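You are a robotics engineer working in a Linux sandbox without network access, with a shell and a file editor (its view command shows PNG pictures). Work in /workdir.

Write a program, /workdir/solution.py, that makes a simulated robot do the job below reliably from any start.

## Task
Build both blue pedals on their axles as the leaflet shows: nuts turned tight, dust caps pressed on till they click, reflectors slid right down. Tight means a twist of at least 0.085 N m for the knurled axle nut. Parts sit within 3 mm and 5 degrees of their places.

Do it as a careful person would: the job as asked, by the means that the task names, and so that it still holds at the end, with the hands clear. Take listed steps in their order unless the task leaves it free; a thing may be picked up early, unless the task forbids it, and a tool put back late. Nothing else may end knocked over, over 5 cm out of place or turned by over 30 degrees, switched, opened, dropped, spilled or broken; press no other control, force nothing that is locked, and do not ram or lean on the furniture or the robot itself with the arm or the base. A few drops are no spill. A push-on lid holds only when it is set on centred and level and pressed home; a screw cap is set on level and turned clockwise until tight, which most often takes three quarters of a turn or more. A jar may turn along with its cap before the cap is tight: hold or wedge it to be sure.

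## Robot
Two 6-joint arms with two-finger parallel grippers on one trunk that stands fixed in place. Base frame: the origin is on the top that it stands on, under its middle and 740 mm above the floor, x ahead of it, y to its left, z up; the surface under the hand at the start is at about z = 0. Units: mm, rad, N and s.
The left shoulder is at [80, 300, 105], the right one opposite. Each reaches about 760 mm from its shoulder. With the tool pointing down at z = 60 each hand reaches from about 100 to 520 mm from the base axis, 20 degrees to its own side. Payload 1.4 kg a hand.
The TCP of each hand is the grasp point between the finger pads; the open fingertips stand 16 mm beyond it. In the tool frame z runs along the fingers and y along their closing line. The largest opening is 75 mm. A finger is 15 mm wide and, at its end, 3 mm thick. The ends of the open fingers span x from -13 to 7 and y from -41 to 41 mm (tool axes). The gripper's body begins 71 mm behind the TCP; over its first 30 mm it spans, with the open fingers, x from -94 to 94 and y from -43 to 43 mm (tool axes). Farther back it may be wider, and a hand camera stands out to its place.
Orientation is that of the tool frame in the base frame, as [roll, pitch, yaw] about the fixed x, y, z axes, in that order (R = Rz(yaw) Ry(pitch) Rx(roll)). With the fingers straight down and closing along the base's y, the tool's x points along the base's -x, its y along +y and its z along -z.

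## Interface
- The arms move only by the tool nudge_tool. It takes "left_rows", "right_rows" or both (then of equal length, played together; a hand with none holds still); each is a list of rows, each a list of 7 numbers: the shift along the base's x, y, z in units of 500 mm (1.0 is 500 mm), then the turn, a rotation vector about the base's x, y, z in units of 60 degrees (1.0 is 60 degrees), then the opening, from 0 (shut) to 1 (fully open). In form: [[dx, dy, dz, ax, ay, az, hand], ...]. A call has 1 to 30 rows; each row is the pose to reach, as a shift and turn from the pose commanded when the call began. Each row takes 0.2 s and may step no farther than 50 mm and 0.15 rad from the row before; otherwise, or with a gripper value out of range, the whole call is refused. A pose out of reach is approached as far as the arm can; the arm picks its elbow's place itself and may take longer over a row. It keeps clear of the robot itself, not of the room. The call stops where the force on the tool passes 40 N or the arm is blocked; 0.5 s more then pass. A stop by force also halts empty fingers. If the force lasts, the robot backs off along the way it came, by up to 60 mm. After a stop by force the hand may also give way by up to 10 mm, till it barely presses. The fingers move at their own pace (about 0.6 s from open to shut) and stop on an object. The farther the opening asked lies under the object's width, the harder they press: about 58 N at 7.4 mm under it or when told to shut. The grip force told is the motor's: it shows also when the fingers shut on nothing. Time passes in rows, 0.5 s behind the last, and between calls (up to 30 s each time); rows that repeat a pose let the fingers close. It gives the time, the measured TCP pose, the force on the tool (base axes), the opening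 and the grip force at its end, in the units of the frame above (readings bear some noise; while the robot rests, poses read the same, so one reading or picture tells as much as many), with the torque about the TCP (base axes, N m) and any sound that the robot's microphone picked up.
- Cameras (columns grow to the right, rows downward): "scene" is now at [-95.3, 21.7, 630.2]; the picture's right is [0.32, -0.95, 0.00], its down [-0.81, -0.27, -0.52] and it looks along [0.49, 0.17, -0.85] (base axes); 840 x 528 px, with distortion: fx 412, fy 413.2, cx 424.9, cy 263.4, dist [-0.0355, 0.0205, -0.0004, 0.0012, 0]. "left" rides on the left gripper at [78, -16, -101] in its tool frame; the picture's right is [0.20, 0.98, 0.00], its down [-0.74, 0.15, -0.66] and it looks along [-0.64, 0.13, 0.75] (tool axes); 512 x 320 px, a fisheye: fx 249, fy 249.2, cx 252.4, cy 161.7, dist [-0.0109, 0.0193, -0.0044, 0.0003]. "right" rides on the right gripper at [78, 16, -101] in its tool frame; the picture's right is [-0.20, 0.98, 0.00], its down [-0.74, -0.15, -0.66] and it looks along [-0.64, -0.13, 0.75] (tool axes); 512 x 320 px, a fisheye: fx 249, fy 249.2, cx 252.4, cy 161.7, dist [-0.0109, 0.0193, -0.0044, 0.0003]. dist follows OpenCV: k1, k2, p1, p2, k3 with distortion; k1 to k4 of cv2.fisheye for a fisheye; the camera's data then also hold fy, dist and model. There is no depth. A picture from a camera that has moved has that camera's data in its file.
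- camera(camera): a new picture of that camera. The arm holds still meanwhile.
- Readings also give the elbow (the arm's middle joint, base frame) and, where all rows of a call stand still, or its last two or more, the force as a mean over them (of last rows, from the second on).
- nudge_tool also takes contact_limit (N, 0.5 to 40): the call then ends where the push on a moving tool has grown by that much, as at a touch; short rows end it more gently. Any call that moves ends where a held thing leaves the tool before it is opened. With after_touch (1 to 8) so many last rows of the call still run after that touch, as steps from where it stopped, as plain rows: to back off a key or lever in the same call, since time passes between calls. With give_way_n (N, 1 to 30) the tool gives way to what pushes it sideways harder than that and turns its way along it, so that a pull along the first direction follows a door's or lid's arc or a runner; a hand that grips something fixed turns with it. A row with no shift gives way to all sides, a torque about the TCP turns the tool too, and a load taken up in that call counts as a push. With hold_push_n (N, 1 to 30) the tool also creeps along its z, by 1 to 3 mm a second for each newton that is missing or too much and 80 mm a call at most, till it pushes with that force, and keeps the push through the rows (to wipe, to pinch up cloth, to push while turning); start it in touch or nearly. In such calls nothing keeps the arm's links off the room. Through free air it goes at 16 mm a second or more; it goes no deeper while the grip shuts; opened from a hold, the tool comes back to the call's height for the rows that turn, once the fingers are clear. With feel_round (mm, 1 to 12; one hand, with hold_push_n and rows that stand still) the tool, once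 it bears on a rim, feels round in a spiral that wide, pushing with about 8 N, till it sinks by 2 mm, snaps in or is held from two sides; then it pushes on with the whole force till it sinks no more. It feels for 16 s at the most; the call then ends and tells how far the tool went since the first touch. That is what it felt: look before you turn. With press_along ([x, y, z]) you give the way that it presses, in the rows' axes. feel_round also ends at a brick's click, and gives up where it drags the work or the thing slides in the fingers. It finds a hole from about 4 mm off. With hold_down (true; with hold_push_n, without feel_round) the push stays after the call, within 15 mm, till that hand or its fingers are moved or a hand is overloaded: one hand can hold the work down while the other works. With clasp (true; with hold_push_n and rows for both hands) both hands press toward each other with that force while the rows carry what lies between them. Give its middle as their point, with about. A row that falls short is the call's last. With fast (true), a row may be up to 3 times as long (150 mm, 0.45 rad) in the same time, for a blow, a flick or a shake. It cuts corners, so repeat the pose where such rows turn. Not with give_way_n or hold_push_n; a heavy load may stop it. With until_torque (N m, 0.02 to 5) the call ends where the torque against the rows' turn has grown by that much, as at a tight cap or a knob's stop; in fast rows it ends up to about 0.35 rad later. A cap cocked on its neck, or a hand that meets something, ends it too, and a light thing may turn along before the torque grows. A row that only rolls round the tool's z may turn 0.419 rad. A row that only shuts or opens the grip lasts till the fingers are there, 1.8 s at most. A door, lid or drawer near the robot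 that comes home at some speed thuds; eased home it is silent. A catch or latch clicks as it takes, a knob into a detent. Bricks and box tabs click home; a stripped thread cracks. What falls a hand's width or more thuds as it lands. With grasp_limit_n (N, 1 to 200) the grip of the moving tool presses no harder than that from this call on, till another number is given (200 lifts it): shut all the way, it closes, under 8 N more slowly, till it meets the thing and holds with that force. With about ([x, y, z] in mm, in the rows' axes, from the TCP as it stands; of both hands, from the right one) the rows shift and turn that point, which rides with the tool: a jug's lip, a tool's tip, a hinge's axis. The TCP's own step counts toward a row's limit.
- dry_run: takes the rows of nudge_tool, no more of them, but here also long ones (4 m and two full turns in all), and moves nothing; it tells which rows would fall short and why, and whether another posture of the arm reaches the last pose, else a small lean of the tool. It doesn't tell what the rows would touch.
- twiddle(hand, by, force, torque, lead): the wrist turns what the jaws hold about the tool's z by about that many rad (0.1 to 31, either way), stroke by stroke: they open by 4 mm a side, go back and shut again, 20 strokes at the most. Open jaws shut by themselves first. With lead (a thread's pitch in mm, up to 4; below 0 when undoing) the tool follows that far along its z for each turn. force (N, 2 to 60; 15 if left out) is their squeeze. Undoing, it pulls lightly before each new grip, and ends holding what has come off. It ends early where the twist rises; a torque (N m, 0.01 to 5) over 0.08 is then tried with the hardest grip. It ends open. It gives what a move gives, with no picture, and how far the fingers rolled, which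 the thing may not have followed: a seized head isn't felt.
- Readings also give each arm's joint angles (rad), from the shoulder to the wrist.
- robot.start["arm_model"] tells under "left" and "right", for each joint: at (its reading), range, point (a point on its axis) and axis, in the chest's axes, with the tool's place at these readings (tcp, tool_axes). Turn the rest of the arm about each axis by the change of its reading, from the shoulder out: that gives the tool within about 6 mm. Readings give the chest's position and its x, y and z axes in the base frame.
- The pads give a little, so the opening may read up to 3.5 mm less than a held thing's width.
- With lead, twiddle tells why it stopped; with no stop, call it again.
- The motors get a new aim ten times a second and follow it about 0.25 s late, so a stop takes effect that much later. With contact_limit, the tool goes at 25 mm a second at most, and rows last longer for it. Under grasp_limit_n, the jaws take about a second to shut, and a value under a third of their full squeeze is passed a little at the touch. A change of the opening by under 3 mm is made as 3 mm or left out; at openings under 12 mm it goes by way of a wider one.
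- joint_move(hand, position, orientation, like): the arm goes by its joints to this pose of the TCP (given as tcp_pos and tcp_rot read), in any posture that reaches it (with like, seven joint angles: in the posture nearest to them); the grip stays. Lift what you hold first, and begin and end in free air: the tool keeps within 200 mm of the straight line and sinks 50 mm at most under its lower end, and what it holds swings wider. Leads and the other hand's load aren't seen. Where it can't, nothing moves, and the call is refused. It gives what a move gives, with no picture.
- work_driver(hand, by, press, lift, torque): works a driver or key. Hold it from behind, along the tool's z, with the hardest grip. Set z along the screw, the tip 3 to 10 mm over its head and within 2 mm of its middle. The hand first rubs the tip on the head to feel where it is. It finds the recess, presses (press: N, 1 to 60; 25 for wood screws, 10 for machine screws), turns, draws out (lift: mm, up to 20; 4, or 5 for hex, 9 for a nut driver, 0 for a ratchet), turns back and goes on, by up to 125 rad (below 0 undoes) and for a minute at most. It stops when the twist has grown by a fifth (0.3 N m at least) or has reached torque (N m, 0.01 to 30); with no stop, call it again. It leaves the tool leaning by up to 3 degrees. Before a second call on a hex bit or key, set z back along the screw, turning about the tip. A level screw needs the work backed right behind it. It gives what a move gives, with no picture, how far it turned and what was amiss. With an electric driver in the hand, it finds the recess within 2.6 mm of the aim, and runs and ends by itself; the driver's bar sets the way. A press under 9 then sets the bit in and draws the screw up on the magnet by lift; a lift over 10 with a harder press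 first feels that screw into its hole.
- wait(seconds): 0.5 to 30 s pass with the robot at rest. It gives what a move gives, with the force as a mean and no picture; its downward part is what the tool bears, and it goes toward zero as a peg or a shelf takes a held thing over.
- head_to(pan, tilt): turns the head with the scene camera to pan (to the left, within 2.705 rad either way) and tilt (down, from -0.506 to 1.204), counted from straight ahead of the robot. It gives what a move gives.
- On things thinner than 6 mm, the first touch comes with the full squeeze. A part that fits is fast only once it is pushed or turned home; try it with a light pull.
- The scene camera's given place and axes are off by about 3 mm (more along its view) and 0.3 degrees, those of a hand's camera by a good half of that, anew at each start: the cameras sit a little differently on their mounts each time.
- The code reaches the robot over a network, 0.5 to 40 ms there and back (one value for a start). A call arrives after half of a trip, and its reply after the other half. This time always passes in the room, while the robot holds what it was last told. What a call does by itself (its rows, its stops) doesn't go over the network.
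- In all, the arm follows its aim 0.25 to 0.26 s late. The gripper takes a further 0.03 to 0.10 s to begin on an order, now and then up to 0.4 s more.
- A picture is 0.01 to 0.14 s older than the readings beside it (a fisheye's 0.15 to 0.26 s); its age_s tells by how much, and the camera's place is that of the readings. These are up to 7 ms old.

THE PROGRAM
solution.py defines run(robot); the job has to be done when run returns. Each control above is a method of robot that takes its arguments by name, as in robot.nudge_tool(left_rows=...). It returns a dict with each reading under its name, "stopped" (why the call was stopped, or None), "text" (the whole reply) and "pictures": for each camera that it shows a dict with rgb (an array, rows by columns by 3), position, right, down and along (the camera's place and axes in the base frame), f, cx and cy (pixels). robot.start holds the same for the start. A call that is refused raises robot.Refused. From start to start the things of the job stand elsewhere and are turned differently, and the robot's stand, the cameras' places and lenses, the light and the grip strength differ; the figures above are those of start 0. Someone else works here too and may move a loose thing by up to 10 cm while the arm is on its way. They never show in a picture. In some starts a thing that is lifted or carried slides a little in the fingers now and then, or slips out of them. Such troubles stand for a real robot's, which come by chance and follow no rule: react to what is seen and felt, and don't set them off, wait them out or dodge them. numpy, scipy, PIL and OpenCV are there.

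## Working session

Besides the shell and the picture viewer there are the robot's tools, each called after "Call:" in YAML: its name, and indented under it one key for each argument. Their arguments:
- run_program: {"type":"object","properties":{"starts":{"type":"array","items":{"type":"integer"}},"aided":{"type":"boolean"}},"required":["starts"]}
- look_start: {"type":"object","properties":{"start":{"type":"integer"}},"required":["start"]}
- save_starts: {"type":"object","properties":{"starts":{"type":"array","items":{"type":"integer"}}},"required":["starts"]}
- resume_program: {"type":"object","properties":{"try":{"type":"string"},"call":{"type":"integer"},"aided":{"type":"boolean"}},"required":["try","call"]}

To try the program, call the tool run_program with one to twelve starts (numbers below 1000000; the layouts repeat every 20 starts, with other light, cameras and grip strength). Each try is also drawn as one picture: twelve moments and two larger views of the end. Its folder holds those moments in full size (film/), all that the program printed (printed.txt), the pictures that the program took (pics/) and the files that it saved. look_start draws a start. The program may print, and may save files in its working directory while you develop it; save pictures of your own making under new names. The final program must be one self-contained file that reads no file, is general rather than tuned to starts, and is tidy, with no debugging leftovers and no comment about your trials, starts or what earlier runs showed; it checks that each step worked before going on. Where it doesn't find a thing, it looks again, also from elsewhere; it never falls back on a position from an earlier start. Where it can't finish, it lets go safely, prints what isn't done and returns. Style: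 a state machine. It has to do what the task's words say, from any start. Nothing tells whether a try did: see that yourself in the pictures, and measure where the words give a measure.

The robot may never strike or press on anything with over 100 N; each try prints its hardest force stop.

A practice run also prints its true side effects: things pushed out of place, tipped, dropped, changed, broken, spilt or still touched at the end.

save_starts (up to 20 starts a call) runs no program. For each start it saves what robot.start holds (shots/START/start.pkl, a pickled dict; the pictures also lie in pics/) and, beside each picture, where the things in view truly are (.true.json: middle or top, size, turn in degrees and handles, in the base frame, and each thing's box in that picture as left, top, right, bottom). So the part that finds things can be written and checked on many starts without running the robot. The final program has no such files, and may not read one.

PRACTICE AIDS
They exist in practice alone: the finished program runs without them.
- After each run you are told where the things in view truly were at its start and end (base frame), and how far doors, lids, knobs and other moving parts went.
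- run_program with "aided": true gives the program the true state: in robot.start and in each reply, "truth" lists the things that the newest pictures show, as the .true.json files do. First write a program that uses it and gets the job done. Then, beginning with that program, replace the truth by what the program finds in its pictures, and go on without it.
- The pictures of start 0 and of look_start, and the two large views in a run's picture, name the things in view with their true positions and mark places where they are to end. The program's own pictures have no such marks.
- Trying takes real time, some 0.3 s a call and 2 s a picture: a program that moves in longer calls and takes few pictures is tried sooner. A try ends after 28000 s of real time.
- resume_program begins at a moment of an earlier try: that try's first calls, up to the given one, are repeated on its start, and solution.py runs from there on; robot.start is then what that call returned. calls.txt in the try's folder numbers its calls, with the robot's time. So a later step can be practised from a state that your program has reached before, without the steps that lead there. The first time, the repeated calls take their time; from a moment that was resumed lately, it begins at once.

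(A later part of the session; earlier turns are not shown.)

Call:
run_program:
  starts: [144,145,149,152,153,154,155,156,157,158,159,160]
  aided: true

```text
start 144: the program ran to its end; ended at 2393 s after 1884 calls; force stops 0; side effects: none; picture: runs/023_start144/film.png
truly, at the start (base frame, mm): large red bearing middle [262.0, 185.0, 17.0], turned -94.0 degrees; pedal body middle [459.0, 126.0, 39.0], turned -91.0 degrees; small green bearing middle [266.0, 240.0, 17.0], turned -94.0 degrees; pedal reflector middle [258.0, 129.0, 37.0], turned -94.0 degrees; pedal reflector middle [255.0, 93.0, 37.0], turned -94.0 degrees; large red bearing middle [246.0, -35.0, 17.0], turned -94.0 degrees; pedal body middle [310.0, -183.0, 39.0], turned 77.0 degrees; small green bearing middle [242.0, -89.0, 17.0], turned -94.0 degrees; pedal reflector middle [253.0, 57.0, 37.0], turned -94.0 degrees; pedal reflector middle [250.0, 21.0, 37.0], turned -94.0 degrees; knurled axle nut middle [315.0, 5.0, 6.0], turned -155.0 degrees; pedal dust cap middle [444.0, 216.0, 11.0], turned 120.0 degrees; knurled axle nut middle [427.0, -99.0, 6.0], turned -74.0 degrees; pedal dust cap middle [402.0, -182.0, 11.0], turned -11.0 degrees; arbor spacer middle [425.0, -300.0, 6.0], turned -90.0 degrees; arbor spacer middle [315.0, -400.0, 77.0], turned -90.0 degrees
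truly, at the end (base frame, mm): pedal body middle [385.0, 130.0, 76.0], turned -91.0 degrees; pedal reflector middle [384.0, 92.0, 81.0], turned -91.0 degrees; pedal reflector middle [386.0, 167.0, 81.0], turned -91.0 degrees; pedal body middle [385.0, -10.0, 76.0], turned 90.0 degrees; pedal reflector middle [386.0, 27.0, 81.0], turned -90.0 degrees; pedal reflector middle [385.0, -47.0, 81.0], turned -91.0 degrees; pedal dust cap middle [385.0, 130.0, 126.0], turned 106.0 degrees; pedal dust cap middle [385.0, -10.0, 126.0], turned 21.0 degrees; arbor spacer middle [315.0, -400.0, 77.0], turned -90.0 degrees; steel wire wheel middle [315.0, -400.0, 65.0], turned -90.0 degrees; stripping disc middle [425.0, -380.0, 7.0], turned -90.0 degrees; folded grey shorts middle [356.0, 510.0, 24.0], turned -89.0 degrees; brass wheel middle [275.0, -280.0, 6.0], turned -90.0 degrees; arbor flange middle [425.0, -460.0, 5.0], turned -90.0 degrees; arbor spacer middle [425.0, -300.0, 6.0], turned -90.0 degrees; folded grey shorts middle [362.0, 516.0, 8.0], turned -91.0 degrees
align: forced set-down of the red
align: forced set-down of the green
bring: a pose is out of reach
bring: a pose is out of reach
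bring: a pose is out of reach
insert: the green catches at a height of 127 mm
align: forced set-down of the cap
approach: the cap is not where it was
insert: the reflector catches at a height of 99 mm
Both pedals are built.
real 2864 s, cpu 106 s

start 145: the program ran to its end; ended at 2120 s after 1376 calls; force stops 0; side effects: none; picture: runs/023_start145/film.png
truly, at the start (base frame, mm): large red bearing middle [230.0, 217.0, 17.0], turned -93.0 degrees; pedal body middle [468.0, 91.0, 39.0], turned -155.0 degrees; small green bearing middle [233.0, 272.0, 17.0], turned -93.0 degrees; pedal reflector middle [228.0, 161.0, 37.0], turned -93.0 degrees; pedal reflector middle [226.0, 125.0, 37.0], turned -93.0 degrees; large red bearing middle [219.0, -2.0, 17.0], turned -93.0 degrees; pedal body middle [406.0, -166.0, 39.0], turned -52.0 degrees; small green bearing middle [216.0, -57.0, 17.0], turned -93.0 degrees; pedal reflector middle [224.0, 89.0, 37.0], turned -93.0 degrees; pedal reflector middle [222.0, 53.0, 37.0], turned -93.0 degrees; knurled axle nut middle [440.0, 251.0, 6.0], turned -178.0 degrees; pedal dust cap middle [305.0, 193.0, 11.0], turned -166.0 degrees; knurled axle nut middle [426.0, -65.0, 6.0], turned -126.0 degrees; pedal dust cap middle [289.0, -80.0, 11.0], turned -128.0 degrees; arbor spacer middle [315.0, -350.0, 77.0], turned -90.0 degrees; steel wire wheel middle [315.0, -350.0, 65.0], turned -90.0 degrees
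truly, at the end (base frame, mm): pedal body middle [385.0, 180.0, 76.0], turned -92.0 degrees; pedal reflector middle [386.0, 78.0, 81.0], turned -91.0 degrees; pedal reflector middle [384.0, 3.0, 81.0], turned -90.0 degrees; pedal body middle [385.0, 40.0, 76.0], turned -91.0 degrees; pedal reflector middle [386.0, 217.0, 81.0], turned -92.0 degrees; pedal reflector middle [383.0, 143.0, 81.0], turned -92.0 degrees; pedal dust cap middle [385.0, 40.0, 126.0], turned 165.0 degrees; pedal dust cap middle [385.0, 180.0, 126.0], turned -83.0 degrees; arbor spacer middle [315.0, -350.0, 77.0], turned -90.0 degrees; steel wire wheel middle [315.0, -350.0, 65.0], turned -90.0 degrees; arbor flange middle [425.0, -410.0, 5.0], turned -90.0 degrees; scrap tray middle [295.0, -525.0, 14.0], turned -90.0 degrees; stripping disc middle [425.0, -330.0, 7.0], turned -90.0 degrees; knurled arbor nut middle [425.0, -480.0, 9.0], turned -90.0 degrees; folded grey shorts middle [356.0, 560.0, 24.0], turned -89.0 degrees; brass wheel middle [275.0, -230.0, 6.0], turned -90.0 degrees
align: forced set-down of the body
align: forced set-down of the nut
align: forced set-down of the reflector
Both pedals are built.
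real 2484 s, cpu 94 s

start 149: the program ran to its end; ended at 1774 s after 1357 calls; force stops 0; side effects: none; picture: runs/023_start149/film.png
truly, at the start (base frame, mm): large red bearing middle [204.0, 181.0, 17.0], turned -92.0 degrees; pedal body middle [418.0, 260.0, 39.0], turned -46.0 degrees; small green bearing middle [205.0, 236.0, 17.0], turned -92.0 degrees; pedal reflector middle [202.0, 125.0, 37.0], turned -92.0 degrees; pedal reflector middle [201.0, 89.0, 37.0], turned -92.0 degrees; large red bearing middle [196.0, -39.0, 17.0], turned -92.0 degrees; pedal body middle [402.0, -138.0, 39.0], turned 177.0 degrees; small green bearing middle [195.0, -94.0, 17.0], turned -92.0 degrees; pedal reflector middle [199.0, 53.0, 37.0], turned -92.0 degrees; pedal reflector middle [198.0, 17.0, 37.0], turned -92.0 degrees; knurled axle nut middle [270.0, 233.0, 6.0], turned 134.0 degrees; pedal dust cap middle [376.0, 358.0, 11.0], turned 71.0 degrees; knurled axle nut middle [303.0, -58.0, 6.0], turned -6.0 degrees; pedal dust cap middle [317.0, -157.0, 11.0], turned 69.0 degrees; stripping disc middle [375.0, -330.0, 7.0], turned -90.0 degrees; arbor spacer middle [375.0, -250.0, 6.0], turned -90.0 degrees
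truly, at the end (base frame, mm): pedal body middle [335.0, 180.0, 76.0], turned -90.0 degrees; pedal reflector middle [335.0, 143.0, 81.0], turned -89.0 degrees; pedal reflector middle [336.0, 3.0, 81.0], turned -89.0 degrees; pedal body middle [335.0, 40.0, 76.0], turned -90.0 degrees; pedal reflector middle [334.0, 217.0, 81.0], turned -88.0 degrees; pedal reflector middle [335.0, 77.0, 81.0], turned -90.0 degrees; pedal dust cap middle [335.0, 180.0, 126.0], turned 43.0 degrees; pedal dust cap middle [335.0, 40.0, 126.0], turned 86.0 degrees; arbor spacer middle [265.0, -350.0, 77.0], turned -90.0 degrees; steel wire wheel middle [265.0, -350.0, 65.0], turned -90.0 degrees; arbor flange middle [375.0, -410.0, 5.0], turned -90.0 degrees; stripping disc middle [375.0, -330.0, 7.0], turned -90.0 degrees; knurled arbor nut middle [375.0, -480.0, 9.0], turned -90.0 degrees; scrap tray middle [245.0, -525.0, 14.0], turned -90.0 degrees; folded grey shorts middle [306.0, 560.0, 24.0], turned -89.0 degrees; arbor spacer middle [375.0, -250.0, 6.0], turned -90.0 degrees
align: forced set-down of the red
align: forced set-down of the green
align: forced set-down of the cap
Both pedals are built.
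real 2150 s, cpu 85 s

start 152: the program ran to its end; ended at 1898 s after 1306 calls; force stops 0; side effects: none; picture: runs/023_start152/film.png
truly, at the start (base frame, mm): large red bearing middle [260.0, 170.0, 17.0], turned -90.0 degrees; pedal body middle [127.0, 172.0, 39.0], turned -119.0 degrees; small green bearing middle [260.0, 225.0, 17.0], turned -90.0 degrees; pedal reflector middle [260.0, 114.0, 37.0], turned -90.0 degrees; pedal reflector middle [260.0, 78.0, 37.0], turned -90.0 degrees; large red bearing middle [260.0, -50.0, 17.0], turned -90.0 degrees; pedal body middle [466.0, 31.0, 39.0], turned 162.0 degrees; small green bearing middle [260.0, -105.0, 17.0], turned -90.0 degrees; pedal reflector middle [260.0, 42.0, 37.0], turned -90.0 degrees; pedal reflector middle [260.0, 6.0, 37.0], turned -90.0 degrees; knurled axle nut middle [359.0, 291.0, 6.0], turned -92.0 degrees; pedal dust cap middle [315.0, 203.0, 11.0], turned 121.0 degrees; knurled axle nut middle [405.0, -98.0, 6.0], turned -23.0 degrees; pedal dust cap middle [404.0, -164.0, 11.0], turned -7.0 degrees; arbor spacer middle [425.0, -300.0, 6.0], turned -90.0 degrees; arbor spacer middle [315.0, -400.0, 77.0], turned -90.0 degrees
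truly, at the end (base frame, mm): pedal body middle [385.0, 130.0, 76.0], turned -91.0 degrees; pedal reflector middle [387.0, 27.0, 81.0], turned -91.0 degrees; pedal reflector middle [386.0, 167.0, 81.0], turned -92.0 degrees; pedal body middle [385.0, -10.0, 76.0], turned 89.0 degrees; pedal reflector middle [385.0, 93.0, 81.0], turned -91.0 degrees; pedal reflector middle [384.0, -47.0, 81.0], turned -91.0 degrees; pedal dust cap middle [385.0, 130.0, 126.0], turned 121.0 degrees; pedal dust cap middle [385.0, -10.0, 126.0], turned 24.0 degrees; arbor spacer middle [315.0, -400.0, 77.0], turned -90.0 degrees; steel wire wheel middle [315.0, -400.0, 65.0], turned -90.0 degrees; folded grey shorts middle [356.0, 510.0, 24.0], turned -89.0 degrees; stripping disc middle [425.0, -380.0, 7.0], turned -90.0 degrees; brass wheel middle [275.0, -280.0, 6.0], turned -90.0 degrees; arbor flange middle [425.0, -460.0, 5.0], turned -90.0 degrees; arbor spacer middle [425.0, -300.0, 6.0], turned -90.0 degrees; folded grey shorts middle [362.0, 516.0, 8.0], turned -91.0 degrees
align: forced set-down of the red
align: forced set-down of the green
align: forced set-down of the cap
Both pedals are built.
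real 2302 s, cpu 91 s

start 153: the program ran to its end; ended at 2240 s after 1714 calls; force stops 0; side effects: none; picture: runs/023_start153/film.png
truly, at the start (base frame, mm): large red bearing middle [227.0, 192.0, 17.0], turned -92.0 degrees; pedal body middle [468.0, 137.0, 39.0], turned -134.0 degrees; small green bearing middle [230.0, 247.0, 17.0], turned -92.0 degrees; pedal reflector middle [225.0, 136.0, 37.0], turned -92.0 degrees; pedal reflector middle [224.0, 100.0, 37.0], turned -92.0 degrees; large red bearing middle [218.0, -28.0, 17.0], turned -92.0 degrees; pedal body middle [215.0, -200.0, 39.0], turned -18.0 degrees; small green bearing middle [216.0, -83.0, 17.0], turned -92.0 degrees; pedal reflector middle [222.0, 64.0, 37.0], turned -92.0 degrees; pedal reflector middle [221.0, 28.0, 37.0], turned -92.0 degrees; knurled axle nut middle [381.0, 286.0, 6.0], turned -91.0 degrees; pedal dust cap middle [287.0, 267.0, 11.0], turned -89.0 degrees; knurled axle nut middle [313.0, -79.0, 6.0], turned 21.0 degrees; pedal dust cap middle [423.0, -121.0, 11.0], turned 45.0 degrees; arbor spacer middle [425.0, -300.0, 6.0], turned -90.0 degrees; arbor spacer middle [315.0, -400.0, 77.0], turned -90.0 degrees
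truly, at the end (base frame, mm): pedal body middle [385.0, 130.0, 76.0], turned -91.0 degrees; pedal reflector middle [385.0, 93.0, 81.0], turned -92.0 degrees; pedal reflector middle [385.0, 167.0, 81.0], turned -92.0 degrees; pedal body middle [385.0, -10.0, 76.0], turned -92.0 degrees; pedal reflector middle [387.0, 27.0, 81.0], turned -92.0 degrees; pedal reflector middle [385.0, -47.0, 81.0], turned -91.0 degrees; pedal dust cap middle [385.0, 130.0, 126.0], turned -105.0 degrees; pedal dust cap middle [385.0, -10.0, 126.0], turned 59.0 degrees; arbor spacer middle [315.0, -400.0, 77.0], turned -90.0 degrees; steel wire wheel middle [315.0, -400.0, 65.0], turned -90.0 degrees; folded grey shorts middle [356.0, 510.0, 24.0], turned -89.0 degrees; stripping disc middle [425.0, -380.0, 7.0], turned -90.0 degrees; brass wheel middle [275.0, -280.0, 6.0], turned -90.0 degrees; arbor flange middle [425.0, -460.0, 5.0], turned -90.0 degrees; folded grey shorts middle [362.0, 516.0, 8.0], turned -91.0 degrees; arbor spacer middle [425.0, -300.0, 6.0], turned -90.0 degrees
align: forced set-down of the red
align: forced set-down of the green
align: forced set-down of the cap
Both pedals are built.
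real 2671 s, cpu 97 s

start 154: the program ran to its end; ended at 1791 s after 1607 calls; force stops 0; side effects: none; picture: runs/023_start154/film.png
truly, at the start (base frame, mm): large red bearing middle [180.0, 77.0, 17.0], turned -88.0 degrees; pedal body middle [319.0, 189.0, 39.0], turned -108.0 degrees; small green bearing middle [178.0, 131.0, 17.0], turned -88.0 degrees; pedal reflector middle [182.0, 21.0, 37.0], turned -88.0 degrees; pedal reflector middle [183.0, -15.0, 37.0], turned -88.0 degrees; large red bearing middle [188.0, -143.0, 17.0], turned -88.0 degrees; pedal body middle [406.0, -76.0, 39.0], turned -82.0 degrees; small green bearing middle [190.0, -198.0, 17.0], turned -88.0 degrees; pedal reflector middle [185.0, -51.0, 37.0], turned -88.0 degrees; pedal reflector middle [186.0, -87.0, 37.0], turned -88.0 degrees; knurled axle nut middle [255.0, 43.0, 6.0], turned 69.0 degrees; pedal dust cap middle [407.0, 222.0, 11.0], turned 159.0 degrees; knurled axle nut middle [251.0, -12.0, 6.0], turned 57.0 degrees; pedal dust cap middle [264.0, -183.0, 11.0], turned 179.0 degrees; arbor spacer middle [375.0, -350.0, 6.0], turned -90.0 degrees; stripping disc middle [375.0, -430.0, 7.0], turned -90.0 degrees
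truly, at the end (base frame, mm): pedal body middle [335.0, 80.0, 76.0], turned -91.0 degrees; pedal reflector middle [334.0, 43.0, 81.0], turned -91.0 degrees; pedal reflector middle [335.0, -23.0, 81.0], turned -91.0 degrees; pedal body middle [335.0, -60.0, 76.0], turned -90.0 degrees; pedal reflector middle [336.0, 117.0, 81.0], turned -91.0 degrees; pedal reflector middle [334.0, -97.0, 81.0], turned -90.0 degrees; pedal dust cap middle [335.0, 80.0, 126.0], turned 128.0 degrees; pedal dust cap middle [335.0, -60.0, 126.0], turned 134.0 degrees; arbor spacer middle [265.0, -450.0, 77.0], turned -90.0 degrees; steel wire wheel middle [265.0, -450.0, 65.0], turned -90.0 degrees; folded grey shorts middle [306.0, 460.0, 24.0], turned -89.0 degrees; stripping disc middle [375.0, -430.0, 7.0], turned -90.0 degrees; arbor spacer middle [375.0, -350.0, 6.0], turned -90.0 degrees; folded grey shorts middle [312.0, 466.0, 8.0], turned -91.0 degrees; brass wheel middle [225.0, -330.0, 6.0], turned -90.0 degrees; arbor flange middle [375.0, -510.0, 5.0], turned -90.0 degrees
align: forced set-down of the red
align: forced set-down of the green
align: forced set-down of the cap
approach: the cap is not where it was
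Both pedals are built.
real 2096 s, cpu 93 s

start 155: the program ran to its end; ended at 2279 s after 1232 calls; force stops 0; side effects: none; picture: runs/023_start155/film.png
truly, at the start (base frame, mm): large red bearing middle [260.0, 166.0, 17.0], turned -80.0 degrees; pedal body middle [449.0, 174.0, 39.0], turned 131.0 degrees; small green bearing middle [250.0, 221.0, 17.0], turned -80.0 degrees; pedal reflector middle [270.0, 111.0, 37.0], turned -80.0 degrees; pedal reflector middle [277.0, 76.0, 37.0], turned -80.0 degrees; large red bearing middle [299.0, -50.0, 17.0], turned -80.0 degrees; pedal body middle [421.0, -171.0, 39.0], turned -149.0 degrees; small green bearing middle [309.0, -104.0, 17.0], turned -80.0 degrees; pedal reflector middle [283.0, 40.0, 37.0], turned -80.0 degrees; pedal reflector middle [289.0, 5.0, 37.0], turned -80.0 degrees; knurled axle nut middle [380.0, 232.0, 6.0], turned -64.0 degrees; pedal dust cap middle [366.0, 298.0, 11.0], turned -72.0 degrees; knurled axle nut middle [481.0, -50.0, 6.0], turned 120.0 degrees; pedal dust cap middle [229.0, -208.0, 11.0], turned 51.0 degrees; arbor spacer middle [425.0, -300.0, 6.0], turned -90.0 degrees; arbor spacer middle [315.0, -400.0, 77.0], turned -90.0 degrees
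truly, at the end (base frame, mm): pedal body middle [385.0, 130.0, 76.0], turned 89.0 degrees; pedal reflector middle [385.0, 167.0, 81.0], turned -91.0 degrees; pedal reflector middle [386.0, 27.0, 81.0], turned -90.0 degrees; pedal body middle [385.0, -10.0, 76.0], turned -91.0 degrees; pedal reflector middle [385.0, 93.0, 81.0], turned -91.0 degrees; pedal reflector middle [385.0, -47.0, 81.0], turned -90.0 degrees; pedal dust cap middle [385.0, 130.0, 126.0], turned -104.0 degrees; pedal dust cap middle [385.0, -10.0, 126.0], turned 96.0 degrees; arbor spacer middle [315.0, -400.0, 77.0], turned -90.0 degrees; steel wire wheel middle [315.0, -400.0, 65.0], turned -90.0 degrees; folded grey shorts middle [356.0, 510.0, 24.0], turned -89.0 degrees; stripping disc middle [425.0, -380.0, 7.0], turned -90.0 degrees; brass wheel middle [275.0, -280.0, 6.0], turned -90.0 degrees; arbor flange middle [425.0, -460.0, 5.0], turned -90.0 degrees; folded grey shorts middle [362.0, 516.0, 8.0], turned -91.0 degrees; arbor spacer middle [425.0, -300.0, 6.0], turned -90.0 degrees
align: forced set-down of the body
align: forced set-down of the nut
align: forced set-down of the reflector
Both pedals are built.
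real 2608 s, cpu 95 s

start 156: the program ran to its end; ended at 2030 s after 1486 calls; force stops 0; side effects: none; picture: runs/023_start156/film.png
truly, at the start (base frame, mm): large red bearing middle [260.0, 170.0, 17.0], turned -90.0 degrees; pedal body middle [133.0, 144.0, 39.0], turned -169.0 degrees; small green bearing middle [260.0, 225.0, 17.0], turned -90.0 degrees; pedal reflector middle [260.0, 114.0, 37.0], turned -90.0 degrees; pedal reflector middle [260.0, 78.0, 37.0], turned -90.0 degrees; large red bearing middle [260.0, -50.0, 17.0], turned -90.0 degrees; pedal body middle [428.0, -224.0, 39.0], turned 102.0 degrees; small green bearing middle [260.0, -105.0, 17.0], turned -90.0 degrees; pedal reflector middle [260.0, 42.0, 37.0], turned -90.0 degrees; pedal reflector middle [260.0, 6.0, 37.0], turned -90.0 degrees; knurled axle nut middle [315.0, 56.0, 6.0], turned -22.0 degrees; pedal dust cap middle [285.0, 308.0, 11.0], turned -76.0 degrees; knurled axle nut middle [321.0, -87.0, 6.0], turned -145.0 degrees; pedal dust cap middle [336.0, -139.0, 11.0], turned -24.0 degrees; arbor spacer middle [425.0, -300.0, 6.0], turned -90.0 degrees; arbor spacer middle [315.0, -400.0, 77.0], turned -90.0 degrees
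truly, at the end (base frame, mm): pedal body middle [385.0, 130.0, 76.0], turned -92.0 degrees; pedal reflector middle [384.0, 92.0, 81.0], turned -92.0 degrees; pedal reflector middle [386.0, 167.0, 81.0], turned -93.0 degrees; pedal body middle [385.0, -10.0, 76.0], turned 88.0 degrees; pedal reflector middle [387.0, 27.0, 81.0], turned -92.0 degrees; pedal reflector middle [385.0, -47.0, 81.0], turned -92.0 degrees; pedal dust cap middle [385.0, 130.0, 126.0], turned -121.0 degrees; pedal dust cap middle [385.0, -10.0, 126.0], turned -9.0 degrees; arbor spacer middle [315.0, -400.0, 77.0], turned -90.0 degrees; steel wire wheel middle [315.0, -400.0, 65.0], turned -90.0 degrees; brass wheel middle [275.0, -280.0, 6.0], turned -90.0 degrees; folded grey shorts middle [356.0, 510.0, 24.0], turned -89.0 degrees; stripping disc middle [425.0, -380.0, 7.0], turned -90.0 degrees; arbor flange middle [425.0, -460.0, 5.0], turned -90.0 degrees; folded grey shorts middle [362.0, 516.0, 8.0], turned -91.0 degrees; arbor spacer middle [425.0, -300.0, 6.0], turned -90.0 degrees
align: forced set-down of the red
align: forced set-down of the green
align: forced set-down of the cap
Both pedals are built.
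real 2364 s, cpu 93 s

start 157: the program ran to its end; ended at 2243 s after 1290 calls; force stops 0; side effects: none; picture: runs/023_start157/film.png
truly, at the start (base frame, mm): large red bearing middle [260.0, 120.0, 17.0], turned -90.0 degrees; pedal body middle [165.0, 90.0, 39.0], turned -87.0 degrees; small green bearing middle [260.0, 175.0, 17.0], turned -90.0 degrees; pedal reflector middle [260.0, 64.0, 37.0], turned -90.0 degrees; pedal reflector middle [260.0, 28.0, 37.0], turned -90.0 degrees; large red bearing middle [260.0, -100.0, 17.0], turned -90.0 degrees; pedal body middle [464.0, -37.0, 39.0], turned 104.0 degrees; small green bearing middle [260.0, -155.0, 17.0], turned -90.0 degrees; pedal reflector middle [260.0, -8.0, 37.0], turned -90.0 degrees; pedal reflector middle [260.0, -44.0, 37.0], turned -90.0 degrees; knurled axle nut middle [339.0, 264.0, 6.0], turned -30.0 degrees; pedal dust cap middle [394.0, 206.0, 11.0], turned -125.0 degrees; knurled axle nut middle [341.0, -142.0, 6.0], turned -59.0 degrees; pedal dust cap middle [473.0, -261.0, 11.0], turned 126.0 degrees; arbor spacer middle [425.0, -350.0, 6.0], turned -90.0 degrees; brass wheel middle [275.0, -330.0, 6.0], turned -90.0 degrees
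truly, at the end (base frame, mm): pedal body middle [385.0, 80.0, 76.0], turned -91.0 degrees; pedal reflector middle [384.0, 43.0, 81.0], turned -93.0 degrees; pedal reflector middle [386.0, 117.0, 81.0], turned -92.0 degrees; pedal body middle [385.0, -60.0, 76.0], turned 89.0 degrees; pedal reflector middle [386.0, -23.0, 81.0], turned -91.0 degrees; pedal reflector middle [384.0, -97.0, 81.0], turned -91.0 degrees; pedal dust cap middle [385.0, 80.0, 126.0], turned -170.0 degrees; pedal dust cap middle [385.0, -60.0, 126.0], turned 127.0 degrees; arbor spacer middle [315.0, -450.0, 77.0], turned -90.0 degrees; steel wire wheel middle [315.0, -450.0, 65.0], turned -90.0 degrees; folded grey shorts middle [356.0, 460.0, 24.0], turned -89.0 degrees; brass wheel middle [275.0, -330.0, 6.0], turned -90.0 degrees; folded grey shorts middle [362.0, 466.0, 8.0], turned -91.0 degrees; stripping disc middle [425.0, -430.0, 7.0], turned -90.0 degrees; arbor spacer middle [425.0, -350.0, 6.0], turned -90.0 degrees; arbor flange middle [425.0, -510.0, 5.0], turned -90.0 degrees
align: forced set-down of the red
align: forced set-down of the green
approach: the green is not where it was
align: forced set-down of the cap
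insert: the reflector catches at a height of 99 mm
Both pedals are built.
real 2653 s, cpu 99 s

start 158: the program ran to its end; ended at 2270 s after 1456 calls; force stops 0; side effects: none; picture: runs/023_start158/film.png
truly, at the start (base frame, mm): large red bearing middle [281.0, 136.0, 17.0], turned -96.0 degrees; pedal body middle [456.0, 119.0, 39.0], turned -128.0 degrees; small green bearing middle [286.0, 190.0, 17.0], turned -96.0 degrees; pedal reflector middle [275.0, 80.0, 37.0], turned -96.0 degrees; pedal reflector middle [271.0, 44.0, 37.0], turned -96.0 degrees; large red bearing middle [258.0, -83.0, 17.0], turned -96.0 degrees; pedal body middle [132.0, 74.0, 39.0], turned -20.0 degrees; small green bearing middle [252.0, -138.0, 17.0], turned -96.0 degrees; pedal reflector middle [267.0, 8.0, 37.0], turned -96.0 degrees; pedal reflector middle [264.0, -28.0, 37.0], turned -96.0 degrees; knurled axle nut middle [341.0, 252.0, 6.0], turned -172.0 degrees; pedal dust cap middle [400.0, 264.0, 11.0], turned -92.0 degrees; knurled axle nut middle [398.0, -131.0, 6.0], turned 56.0 degrees; pedal dust cap middle [414.0, -213.0, 11.0], turned 14.0 degrees; arbor spacer middle [425.0, -300.0, 6.0], turned -90.0 degrees; arbor spacer middle [315.0, -400.0, 77.0], turned -90.0 degrees
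truly, at the end (base frame, mm): pedal body middle [385.0, 130.0, 76.0], turned -89.0 degrees; pedal reflector middle [386.0, 27.0, 81.0], turned -91.0 degrees; pedal reflector middle [386.0, 93.0, 81.0], turned -89.0 degrees; pedal body middle [385.0, -10.0, 76.0], turned -91.0 degrees; pedal reflector middle [384.0, 167.0, 81.0], turned -90.0 degrees; pedal reflector middle [384.0, -48.0, 81.0], turned -93.0 degrees; pedal dust cap middle [385.0, 130.0, 126.0], turned -124.0 degrees; pedal dust cap middle [385.0, -10.0, 126.0], turned 44.0 degrees; arbor spacer middle [315.0, -400.0, 77.0], turned -90.0 degrees; steel wire wheel middle [315.0, -400.0, 65.0], turned -90.0 degrees; brass wheel middle [275.0, -280.0, 6.0], turned -90.0 degrees; folded grey shorts middle [356.0, 510.0, 24.0], turned -89.0 degrees; stripping disc middle [425.0, -380.0, 7.0], turned -90.0 degrees; arbor flange middle [425.0, -460.0, 5.0], turned -90.0 degrees; arbor spacer middle [425.0, -300.0, 6.0], turned -90.0 degrees; folded grey shorts middle [362.0, 516.0, 8.0], turned -91.0 degrees
align: forced set-down of the red
align: forced set-down of the green
align: forced set-down of the cap
Both pedals are built.
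real 2604 s, cpu 96 s

start 159: the program ran to its end; ended at 2254 s after 1506 calls; force stops 0; side effects: none; picture: runs/023_start159/film.png
truly, at the start (base frame, mm): large red bearing middle [246.0, 214.0, 17.0], turned -87.0 degrees; pedal body middle [452.0, 145.0, 39.0], turned -87.0 degrees; small green bearing middle [243.0, 269.0, 17.0], turned -87.0 degrees; pedal reflector middle [250.0, 158.0, 37.0], turned -87.0 degrees; pedal reflector middle [252.0, 122.0, 37.0], turned -87.0 degrees; large red bearing middle [259.0, -6.0, 17.0], turned -87.0 degrees; pedal body middle [180.0, -127.0, 39.0], turned -81.0 degrees; small green bearing middle [262.0, -61.0, 17.0], turned -87.0 degrees; pedal reflector middle [254.0, 86.0, 37.0], turned -87.0 degrees; pedal reflector middle [256.0, 50.0, 37.0], turned -87.0 degrees; knurled axle nut middle [320.0, 101.0, 6.0], turned 83.0 degrees; pedal dust cap middle [408.0, 273.0, 11.0], turned 64.0 degrees; knurled axle nut middle [307.0, 45.0, 6.0], turned 104.0 degrees; pedal dust cap middle [413.0, -211.0, 11.0], turned -154.0 degrees; arbor spacer middle [425.0, -300.0, 6.0], turned -90.0 degrees; arbor spacer middle [315.0, -400.0, 77.0], turned -90.0 degrees
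truly, at the end (base frame, mm): pedal body middle [385.0, 130.0, 76.0], turned -92.0 degrees; pedal reflector middle [384.0, 93.0, 81.0], turned -92.0 degrees; pedal reflector middle [386.0, 167.0, 81.0], turned -92.0 degrees; pedal body middle [385.0, -10.0, 76.0], turned -90.0 degrees; pedal reflector middle [384.0, 27.0, 81.0], turned -90.0 degrees; pedal reflector middle [386.0, -47.0, 81.0], turned -90.0 degrees; pedal dust cap middle [385.0, 130.0, 126.0], turned 48.0 degrees; pedal dust cap middle [385.0, -10.0, 126.0], turned -123.0 degrees; arbor spacer middle [315.0, -400.0, 77.0], turned -90.0 degrees; steel wire wheel middle [315.0, -400.0, 65.0], turned -90.0 degrees; folded grey shorts middle [356.0, 510.0, 24.0], turned -89.0 degrees; stripping disc middle [425.0, -380.0, 7.0], turned -90.0 degrees; brass wheel middle [275.0, -280.0, 6.0], turned -90.0 degrees; arbor flange middle [425.0, -460.0, 5.0], turned -90.0 degrees; folded grey shorts middle [362.0, 516.0, 8.0], turned -91.0 degrees; arbor spacer middle [425.0, -300.0, 6.0], turned -90.0 degrees
align: forced set-down of the red
align: forced set-down of the green
align: forced set-down of the cap
insert: the reflector catches at a height of 100 mm
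Both pedals are built.
real 2710 s, cpu 95 s

start 160: the program ran to its end; ended at 2291 s after 1534 calls; force stops 0; side effects: none; picture: runs/023_start160/film.png
truly, at the start (base frame, mm): large red bearing middle [256.0, 127.0, 17.0], turned -90.0 degrees; pedal body middle [165.0, 217.0, 39.0], turned 153.0 degrees; small green bearing middle [256.0, 182.0, 17.0], turned -90.0 degrees; pedal reflector middle [255.0, 71.0, 37.0], turned -90.0 degrees; pedal reflector middle [255.0, 35.0, 37.0], turned -90.0 degrees; large red bearing middle [254.0, -93.0, 17.0], turned -90.0 degrees; pedal body middle [258.0, -205.0, 39.0], turned 177.0 degrees; small green bearing middle [253.0, -148.0, 17.0], turned -90.0 degrees; pedal reflector middle [255.0, -1.0, 37.0], turned -90.0 degrees; pedal reflector middle [254.0, -37.0, 37.0], turned -90.0 degrees; knurled axle nut middle [448.0, 201.0, 6.0], turned 96.0 degrees; pedal dust cap middle [286.0, 262.0, 11.0], turned 53.0 degrees; knurled axle nut middle [427.0, -150.0, 6.0], turned 131.0 degrees; pedal dust cap middle [476.0, -131.0, 11.0], turned 128.0 degrees; arbor spacer middle [425.0, -300.0, 6.0], turned -90.0 degrees; arbor spacer middle [315.0, -400.0, 77.0], turned -90.0 degrees
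truly, at the end (base frame, mm): pedal body middle [385.0, -10.0, 76.0], turned 89.0 degrees; pedal reflector middle [385.0, 93.0, 81.0], turned -93.0 degrees; pedal reflector middle [386.0, 168.0, 81.0], turned -91.0 degrees; pedal body middle [385.0, 130.0, 76.0], turned -91.0 degrees; pedal reflector middle [385.0, 27.0, 81.0], turned -90.0 degrees; pedal reflector middle [384.0, -47.0, 81.0], turned -89.0 degrees; pedal dust cap middle [385.0, 130.0, 126.0], turned 39.0 degrees; pedal dust cap middle [385.0, -10.0, 126.0], turned 142.0 degrees; arbor spacer middle [315.0, -400.0, 77.0], turned -90.0 degrees; steel wire wheel middle [315.0, -400.0, 65.0], turned -90.0 degrees; stripping disc middle [425.0, -380.0, 7.0], turned -90.0 degrees; brass wheel middle [275.0, -280.0, 6.0], turned -90.0 degrees; folded grey shorts middle [356.0, 510.0, 24.0], turned -89.0 degrees; arbor flange middle [425.0, -460.0, 5.0], turned -90.0 degrees; arbor spacer middle [425.0, -300.0, 6.0], turned -90.0 degrees; folded grey shorts middle [362.0, 516.0, 8.0], turned -91.0 degrees
align: forced set-down of the body
align: forced set-down of the nut
align: forced set-down of the reflector
Both pedals are built.
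real 2707 s, cpu 96 s
```

```bash
cd /workdir; ls runs | tail -13 | tr '\n' ' '; n=$(grep -n "forced set-down of the green\|out of reach" runs/023_start144/notes.txt | head -1 | cut -d: -f1); sed -n "$((n-14)),$((n+60))p" runs/023_start144/notes.txt | grep -v "seek \(jig\|rack\)" | sed 's/  */ /g' | cut -c1-170
```

```text
022_start151 023_start144 023_start145 023_start149 023_start152 023_start153 023_start154 023_start155 023_start156 023_start157 023_start158 023_start159 023_start160 #784 glide to z 132.1 miss [0.1 0.7 1.3] F [5.6, -2.3, 2.3] w 17.2
#784 == release 
#784 open [0.04, 0.08, -0.02] grip 49.6 17.2
#786 == check 
#787 seek green seen 0.73/0.77 at [383.5 133.4 113.4] moved [ 0. -0. 0.7] [-0. -0. -0.] true-est [ 1.5 -3.4 0.1] z [113.0, 121.0] tilt 1 est 0.0
#880 == approach green right cost 2.7 lean 12 -30 -45 from [189.5 -30.5 0.2]
#883 seek green seen 0.92/0.92 at [189.3 -30.8 0.7] moved [-0.1 -0.3 0.4] [ 0.1 -0.2 -0.1] true-est [ 1.7 -2.1 -0.1] z [0.0, 7.0] tilt 0 est 2.5
#886 seek green seen 0.91/0.91 at [189.3 -30.8 0.7] moved [-0. -0.1 0.1] [ 0.1 -0.1 0. ] true-est [ 1.8 -2.1 -0.2] z [0.0, 7.0] tilt 0 est 2.6
#886 == grasp 
#887 glide to z 19.8 miss [0.2 0.1 2.6] F [-1.1, -0.5, 2.0] w 32.8
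#888 glide to z 18.8 miss [0.6 1.1 2.5] F [1.3, 0.2, 2.8] w 32.8
#890 take green 0.92 at [189.4 -30.9 0.7] moved [ 0.1 -0.1 -0. ] w 17.6 49.8 true-est [ 1.6 -2. -0.2] z [0.0, 7.0] tilt 0 est 2.5
#892 seek green seen 0.89/0.90 at [189.4 -30.8 20.5] moved [0. 0. 0.] [0. 0. 0.] true-est [ 1.7 -2. -1. ] z [20.0, 27.0] tilt 0 est 2.4
#892 == bring 
#892 XX Trouble('a pose is out of reach')
#892 == recover 
#893 == bring 
#893 XX Trouble('a pose is out of reach')
#893 == recover 
#894 == bring 
#894 XX Trouble('a pose is out of reach')
#894 == recover 
#895 == bring 
#896 short [ 4.2 0.4 -3.8 84.1 -1.1 3.9] [-1. 1. -1. 1. -0. -1.]
#897 seek green seen 0.85/0.86 at [399. 6.7 141.2] moved [0. 0. 0.] [0. 0. 0.] true-est [ 1.2 -3.5 -0.7] z [140.0, 148.0] tilt 2 est 4.5
#897 == align 
#898 short [ 3.2 5.2 -24.7 11.1 0.3 2.8] [ 1 1 1 -1 1 1]
#900 short [ 2.6 2.5 -21.3 11.3 -8.1 -0.8] [ 1 1 1 -1 1 1]
#906 seek green seen 0.87/0.88 at [385.4 -5.6 129.1] moved [0. 0. 0.] [0. 0. 0.] true-est [ 1.7 -3.4 -0.6] z [128.0, 136.0] tilt 2 est 0.3
#909 short [ 0.3 7.8 -28. 7.8 2.9 0.1] [ 1 1 1 -1 1 1]
#915 seek green seen 0.86/0.86 at [382.5 -7.4 131.1] moved [0. 0. 0.] [0. 0. 0.] true-est [ 1.5 -3.6 -0.6] z [130.0, 138.0] tilt 3 est 0.2
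#915 == insert 
#916 glide to z 141.6 miss [-2.8 -1.6 8.5] F [6.6, 5.8, 4.5] w 17.6
#917 glide to z 135.6 miss [-3.7 -2.5 11.8] F [3.1, 3.1, 14.7] w 17.6
#917 XX Trouble('the green catches at a height of 127 mm')
#917 == recover 
#918 == set_down 
#1090 == bring 
#1092 seek green seen 0.86/0.88 at [188. -32. 25.8] moved [0. 0. 0.] [0. 0. 0.] true-est [ 2. -2.1 -0.3] z [25.0, 32.0] tilt 0 est 0.5
#1092 == align 
#1094 short [ 1.4 2.9 7.6 -20.4 1.3 2.6] [ 1 1 1 -1 1 1]
#1101 seek green seen 0.85/0.87 at [189.2 -31.9 13. ] moved [0. 0. 0.] [0. 0. 0.] true-est [ 1.8 -2.2 -0.5] z [12.0, 19.0] tilt 0 est 0.2
#1106 seek green seen 0.88/0.89 at [189.4 -30.8 13.3] moved [0. 0. 0.] [0. 0. 0.] true-est [ 1.6 -2.2 -0.8] z [13.0, 20.0] tilt 0 est 0.1
#1106 == insert 
#1107 glide to z 21.6 miss [-0. -1.2 -0.4] F [0.7, 0.4, 3.1] w 17.6
#1108 glide to z 20.6 miss [0.6 0.3 0.9] F [-0.4, -4.2, -0.1] w 17.6
#1108 == release 
#1108 open [0.03, -0.03, -0.02] grip 50.0 17.6
#1110 == check 
#1111 seek green seen 0.91/0.94 at [189.4 -30.9 1.2] moved [-0. 0. 1.2] [ 0.1 -0. 0. ] true-est [ 1.6 -2.1 -0.7] z [0.0, 7.0] tilt 0 est 0.1
#1206 == approach green right cost 1.7 lean 12 -30 -45 from [189.4 -30.9 1.2]
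#1208 seek green seen 0.92/0.92 at [189.4 -30.9 1.4] moved [-0. -0.1 0.2] [ 0. -0. -0.] true-est [ 1.6 -2.1 -0.9] z [0.0, 7.0] tilt 0 est 0.1
#1210 seek green seen 0.90/0.91 at [189.4 -31. 1.4] moved [-0. -0. 0.] [ 0. -0. 0.] true-est [ 1.6 -2. -0.9] z [0.0, 7.0] tilt 0 est 0.2
#1210 == grasp 
#1211 glide to z 20.5 miss [ 0.4 -0.1 1. ] F [0.3, -0.8, 2.6] w 32.8
#1213 take green 0.87 at [189.8 -31.4 1.4] moved [ 0.4 -0.4 -0.1] w 17.6 50.2 true-est [ 2.2 -1.6 -0.9] z [0.0, 7.0] tilt 0 est 0.2
#1215 seek green seen 0.86/0.86 at [189.6 -31.4 22.2] moved [0. 0. 0.] [0. 0. 0.] true-est [ 2.4 -1.6 -1.7] z [21.0, 28.0] tilt 0 est 0.2
#1215 == bring 
#1216 short [ 0. -9.6 24.5 -8.9 -1.1 -4.8] [-0. -0. 1. -1. -0. -0.]
#1217 seek green seen 0.87/0.88 at [384.9 -4.8 143.3] moved [0. 0. 0.] [0. 0. 0.] true-est [ 2.1 -3.2 -1.8] z [142.0, 149.0] tilt 0 est 0.1
#1217 == align 
#1225 seek green seen 0.89/0.90 at [384. -7. 131.9] moved [0. 0. 0.] [0. 0. 0.] true-est [ 2. -2. -1.4] z [130.0, 138.0] tilt 1 est 0.1
#1230 short [ -1.1 9.7 -24.4 9.1 1.4 1.6] [ 1 1 1 -1 1 1]
#1233 seek green seen 0.88/0.89 at [383.6 -6.3 131.3] moved [0. 0. 0.] [0. 0. 0.] true-est [ 2.3 -2.7 -1.8] z [130.0, 137.0] tilt 1 est 0.2
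#1233 == insert 
#1234 glide to z 140.9 miss [-0.6 -0.5 0.6] F [7.0, 5.3, 3.9] w 17.6
#1235 glide to z 133.9 miss [-0.9 -0.9 1.7] F [6.4, 5.7, 4.1] w 17.6
#1235 == release 
#1235 open [-0.05, 0.09, 0.03] grip 50.2 17.6
#1237 == check 
#1238 seek green seen 0.85/0.89 at [383.7 -6.5 113.3] moved [ 0. -0.1 0.6] [ 0. -0. 0.] true-est [ 1.3 -3.5 0.2] z [114.0, 121.0] tilt 1 est 0.0
#1238 == approach nut right cost 2.6 lean 18 30 -45 from [425.6 -95.6 -0. ]
#1240 seek nut seen 0.76/0.90 at [425.4 -96.2 -0. ] moved [-0.2 -0.5 0. ] [ 0. -0. 0.] true-est [ 1.6 -2.8 0.5] z [0.0, 11.0] tilt 0 est 0.0
#1246 seek nut seen 0.82/0.83 at [425.4 -96.2 -0. ] moved [-0.1 -0. 0. ] [ 0. -0. 0.] true-est [ 1.6 -2.8 0.5] z [0.0, 11.0] tilt 0 est 0.0
#1246 == grasp 
```

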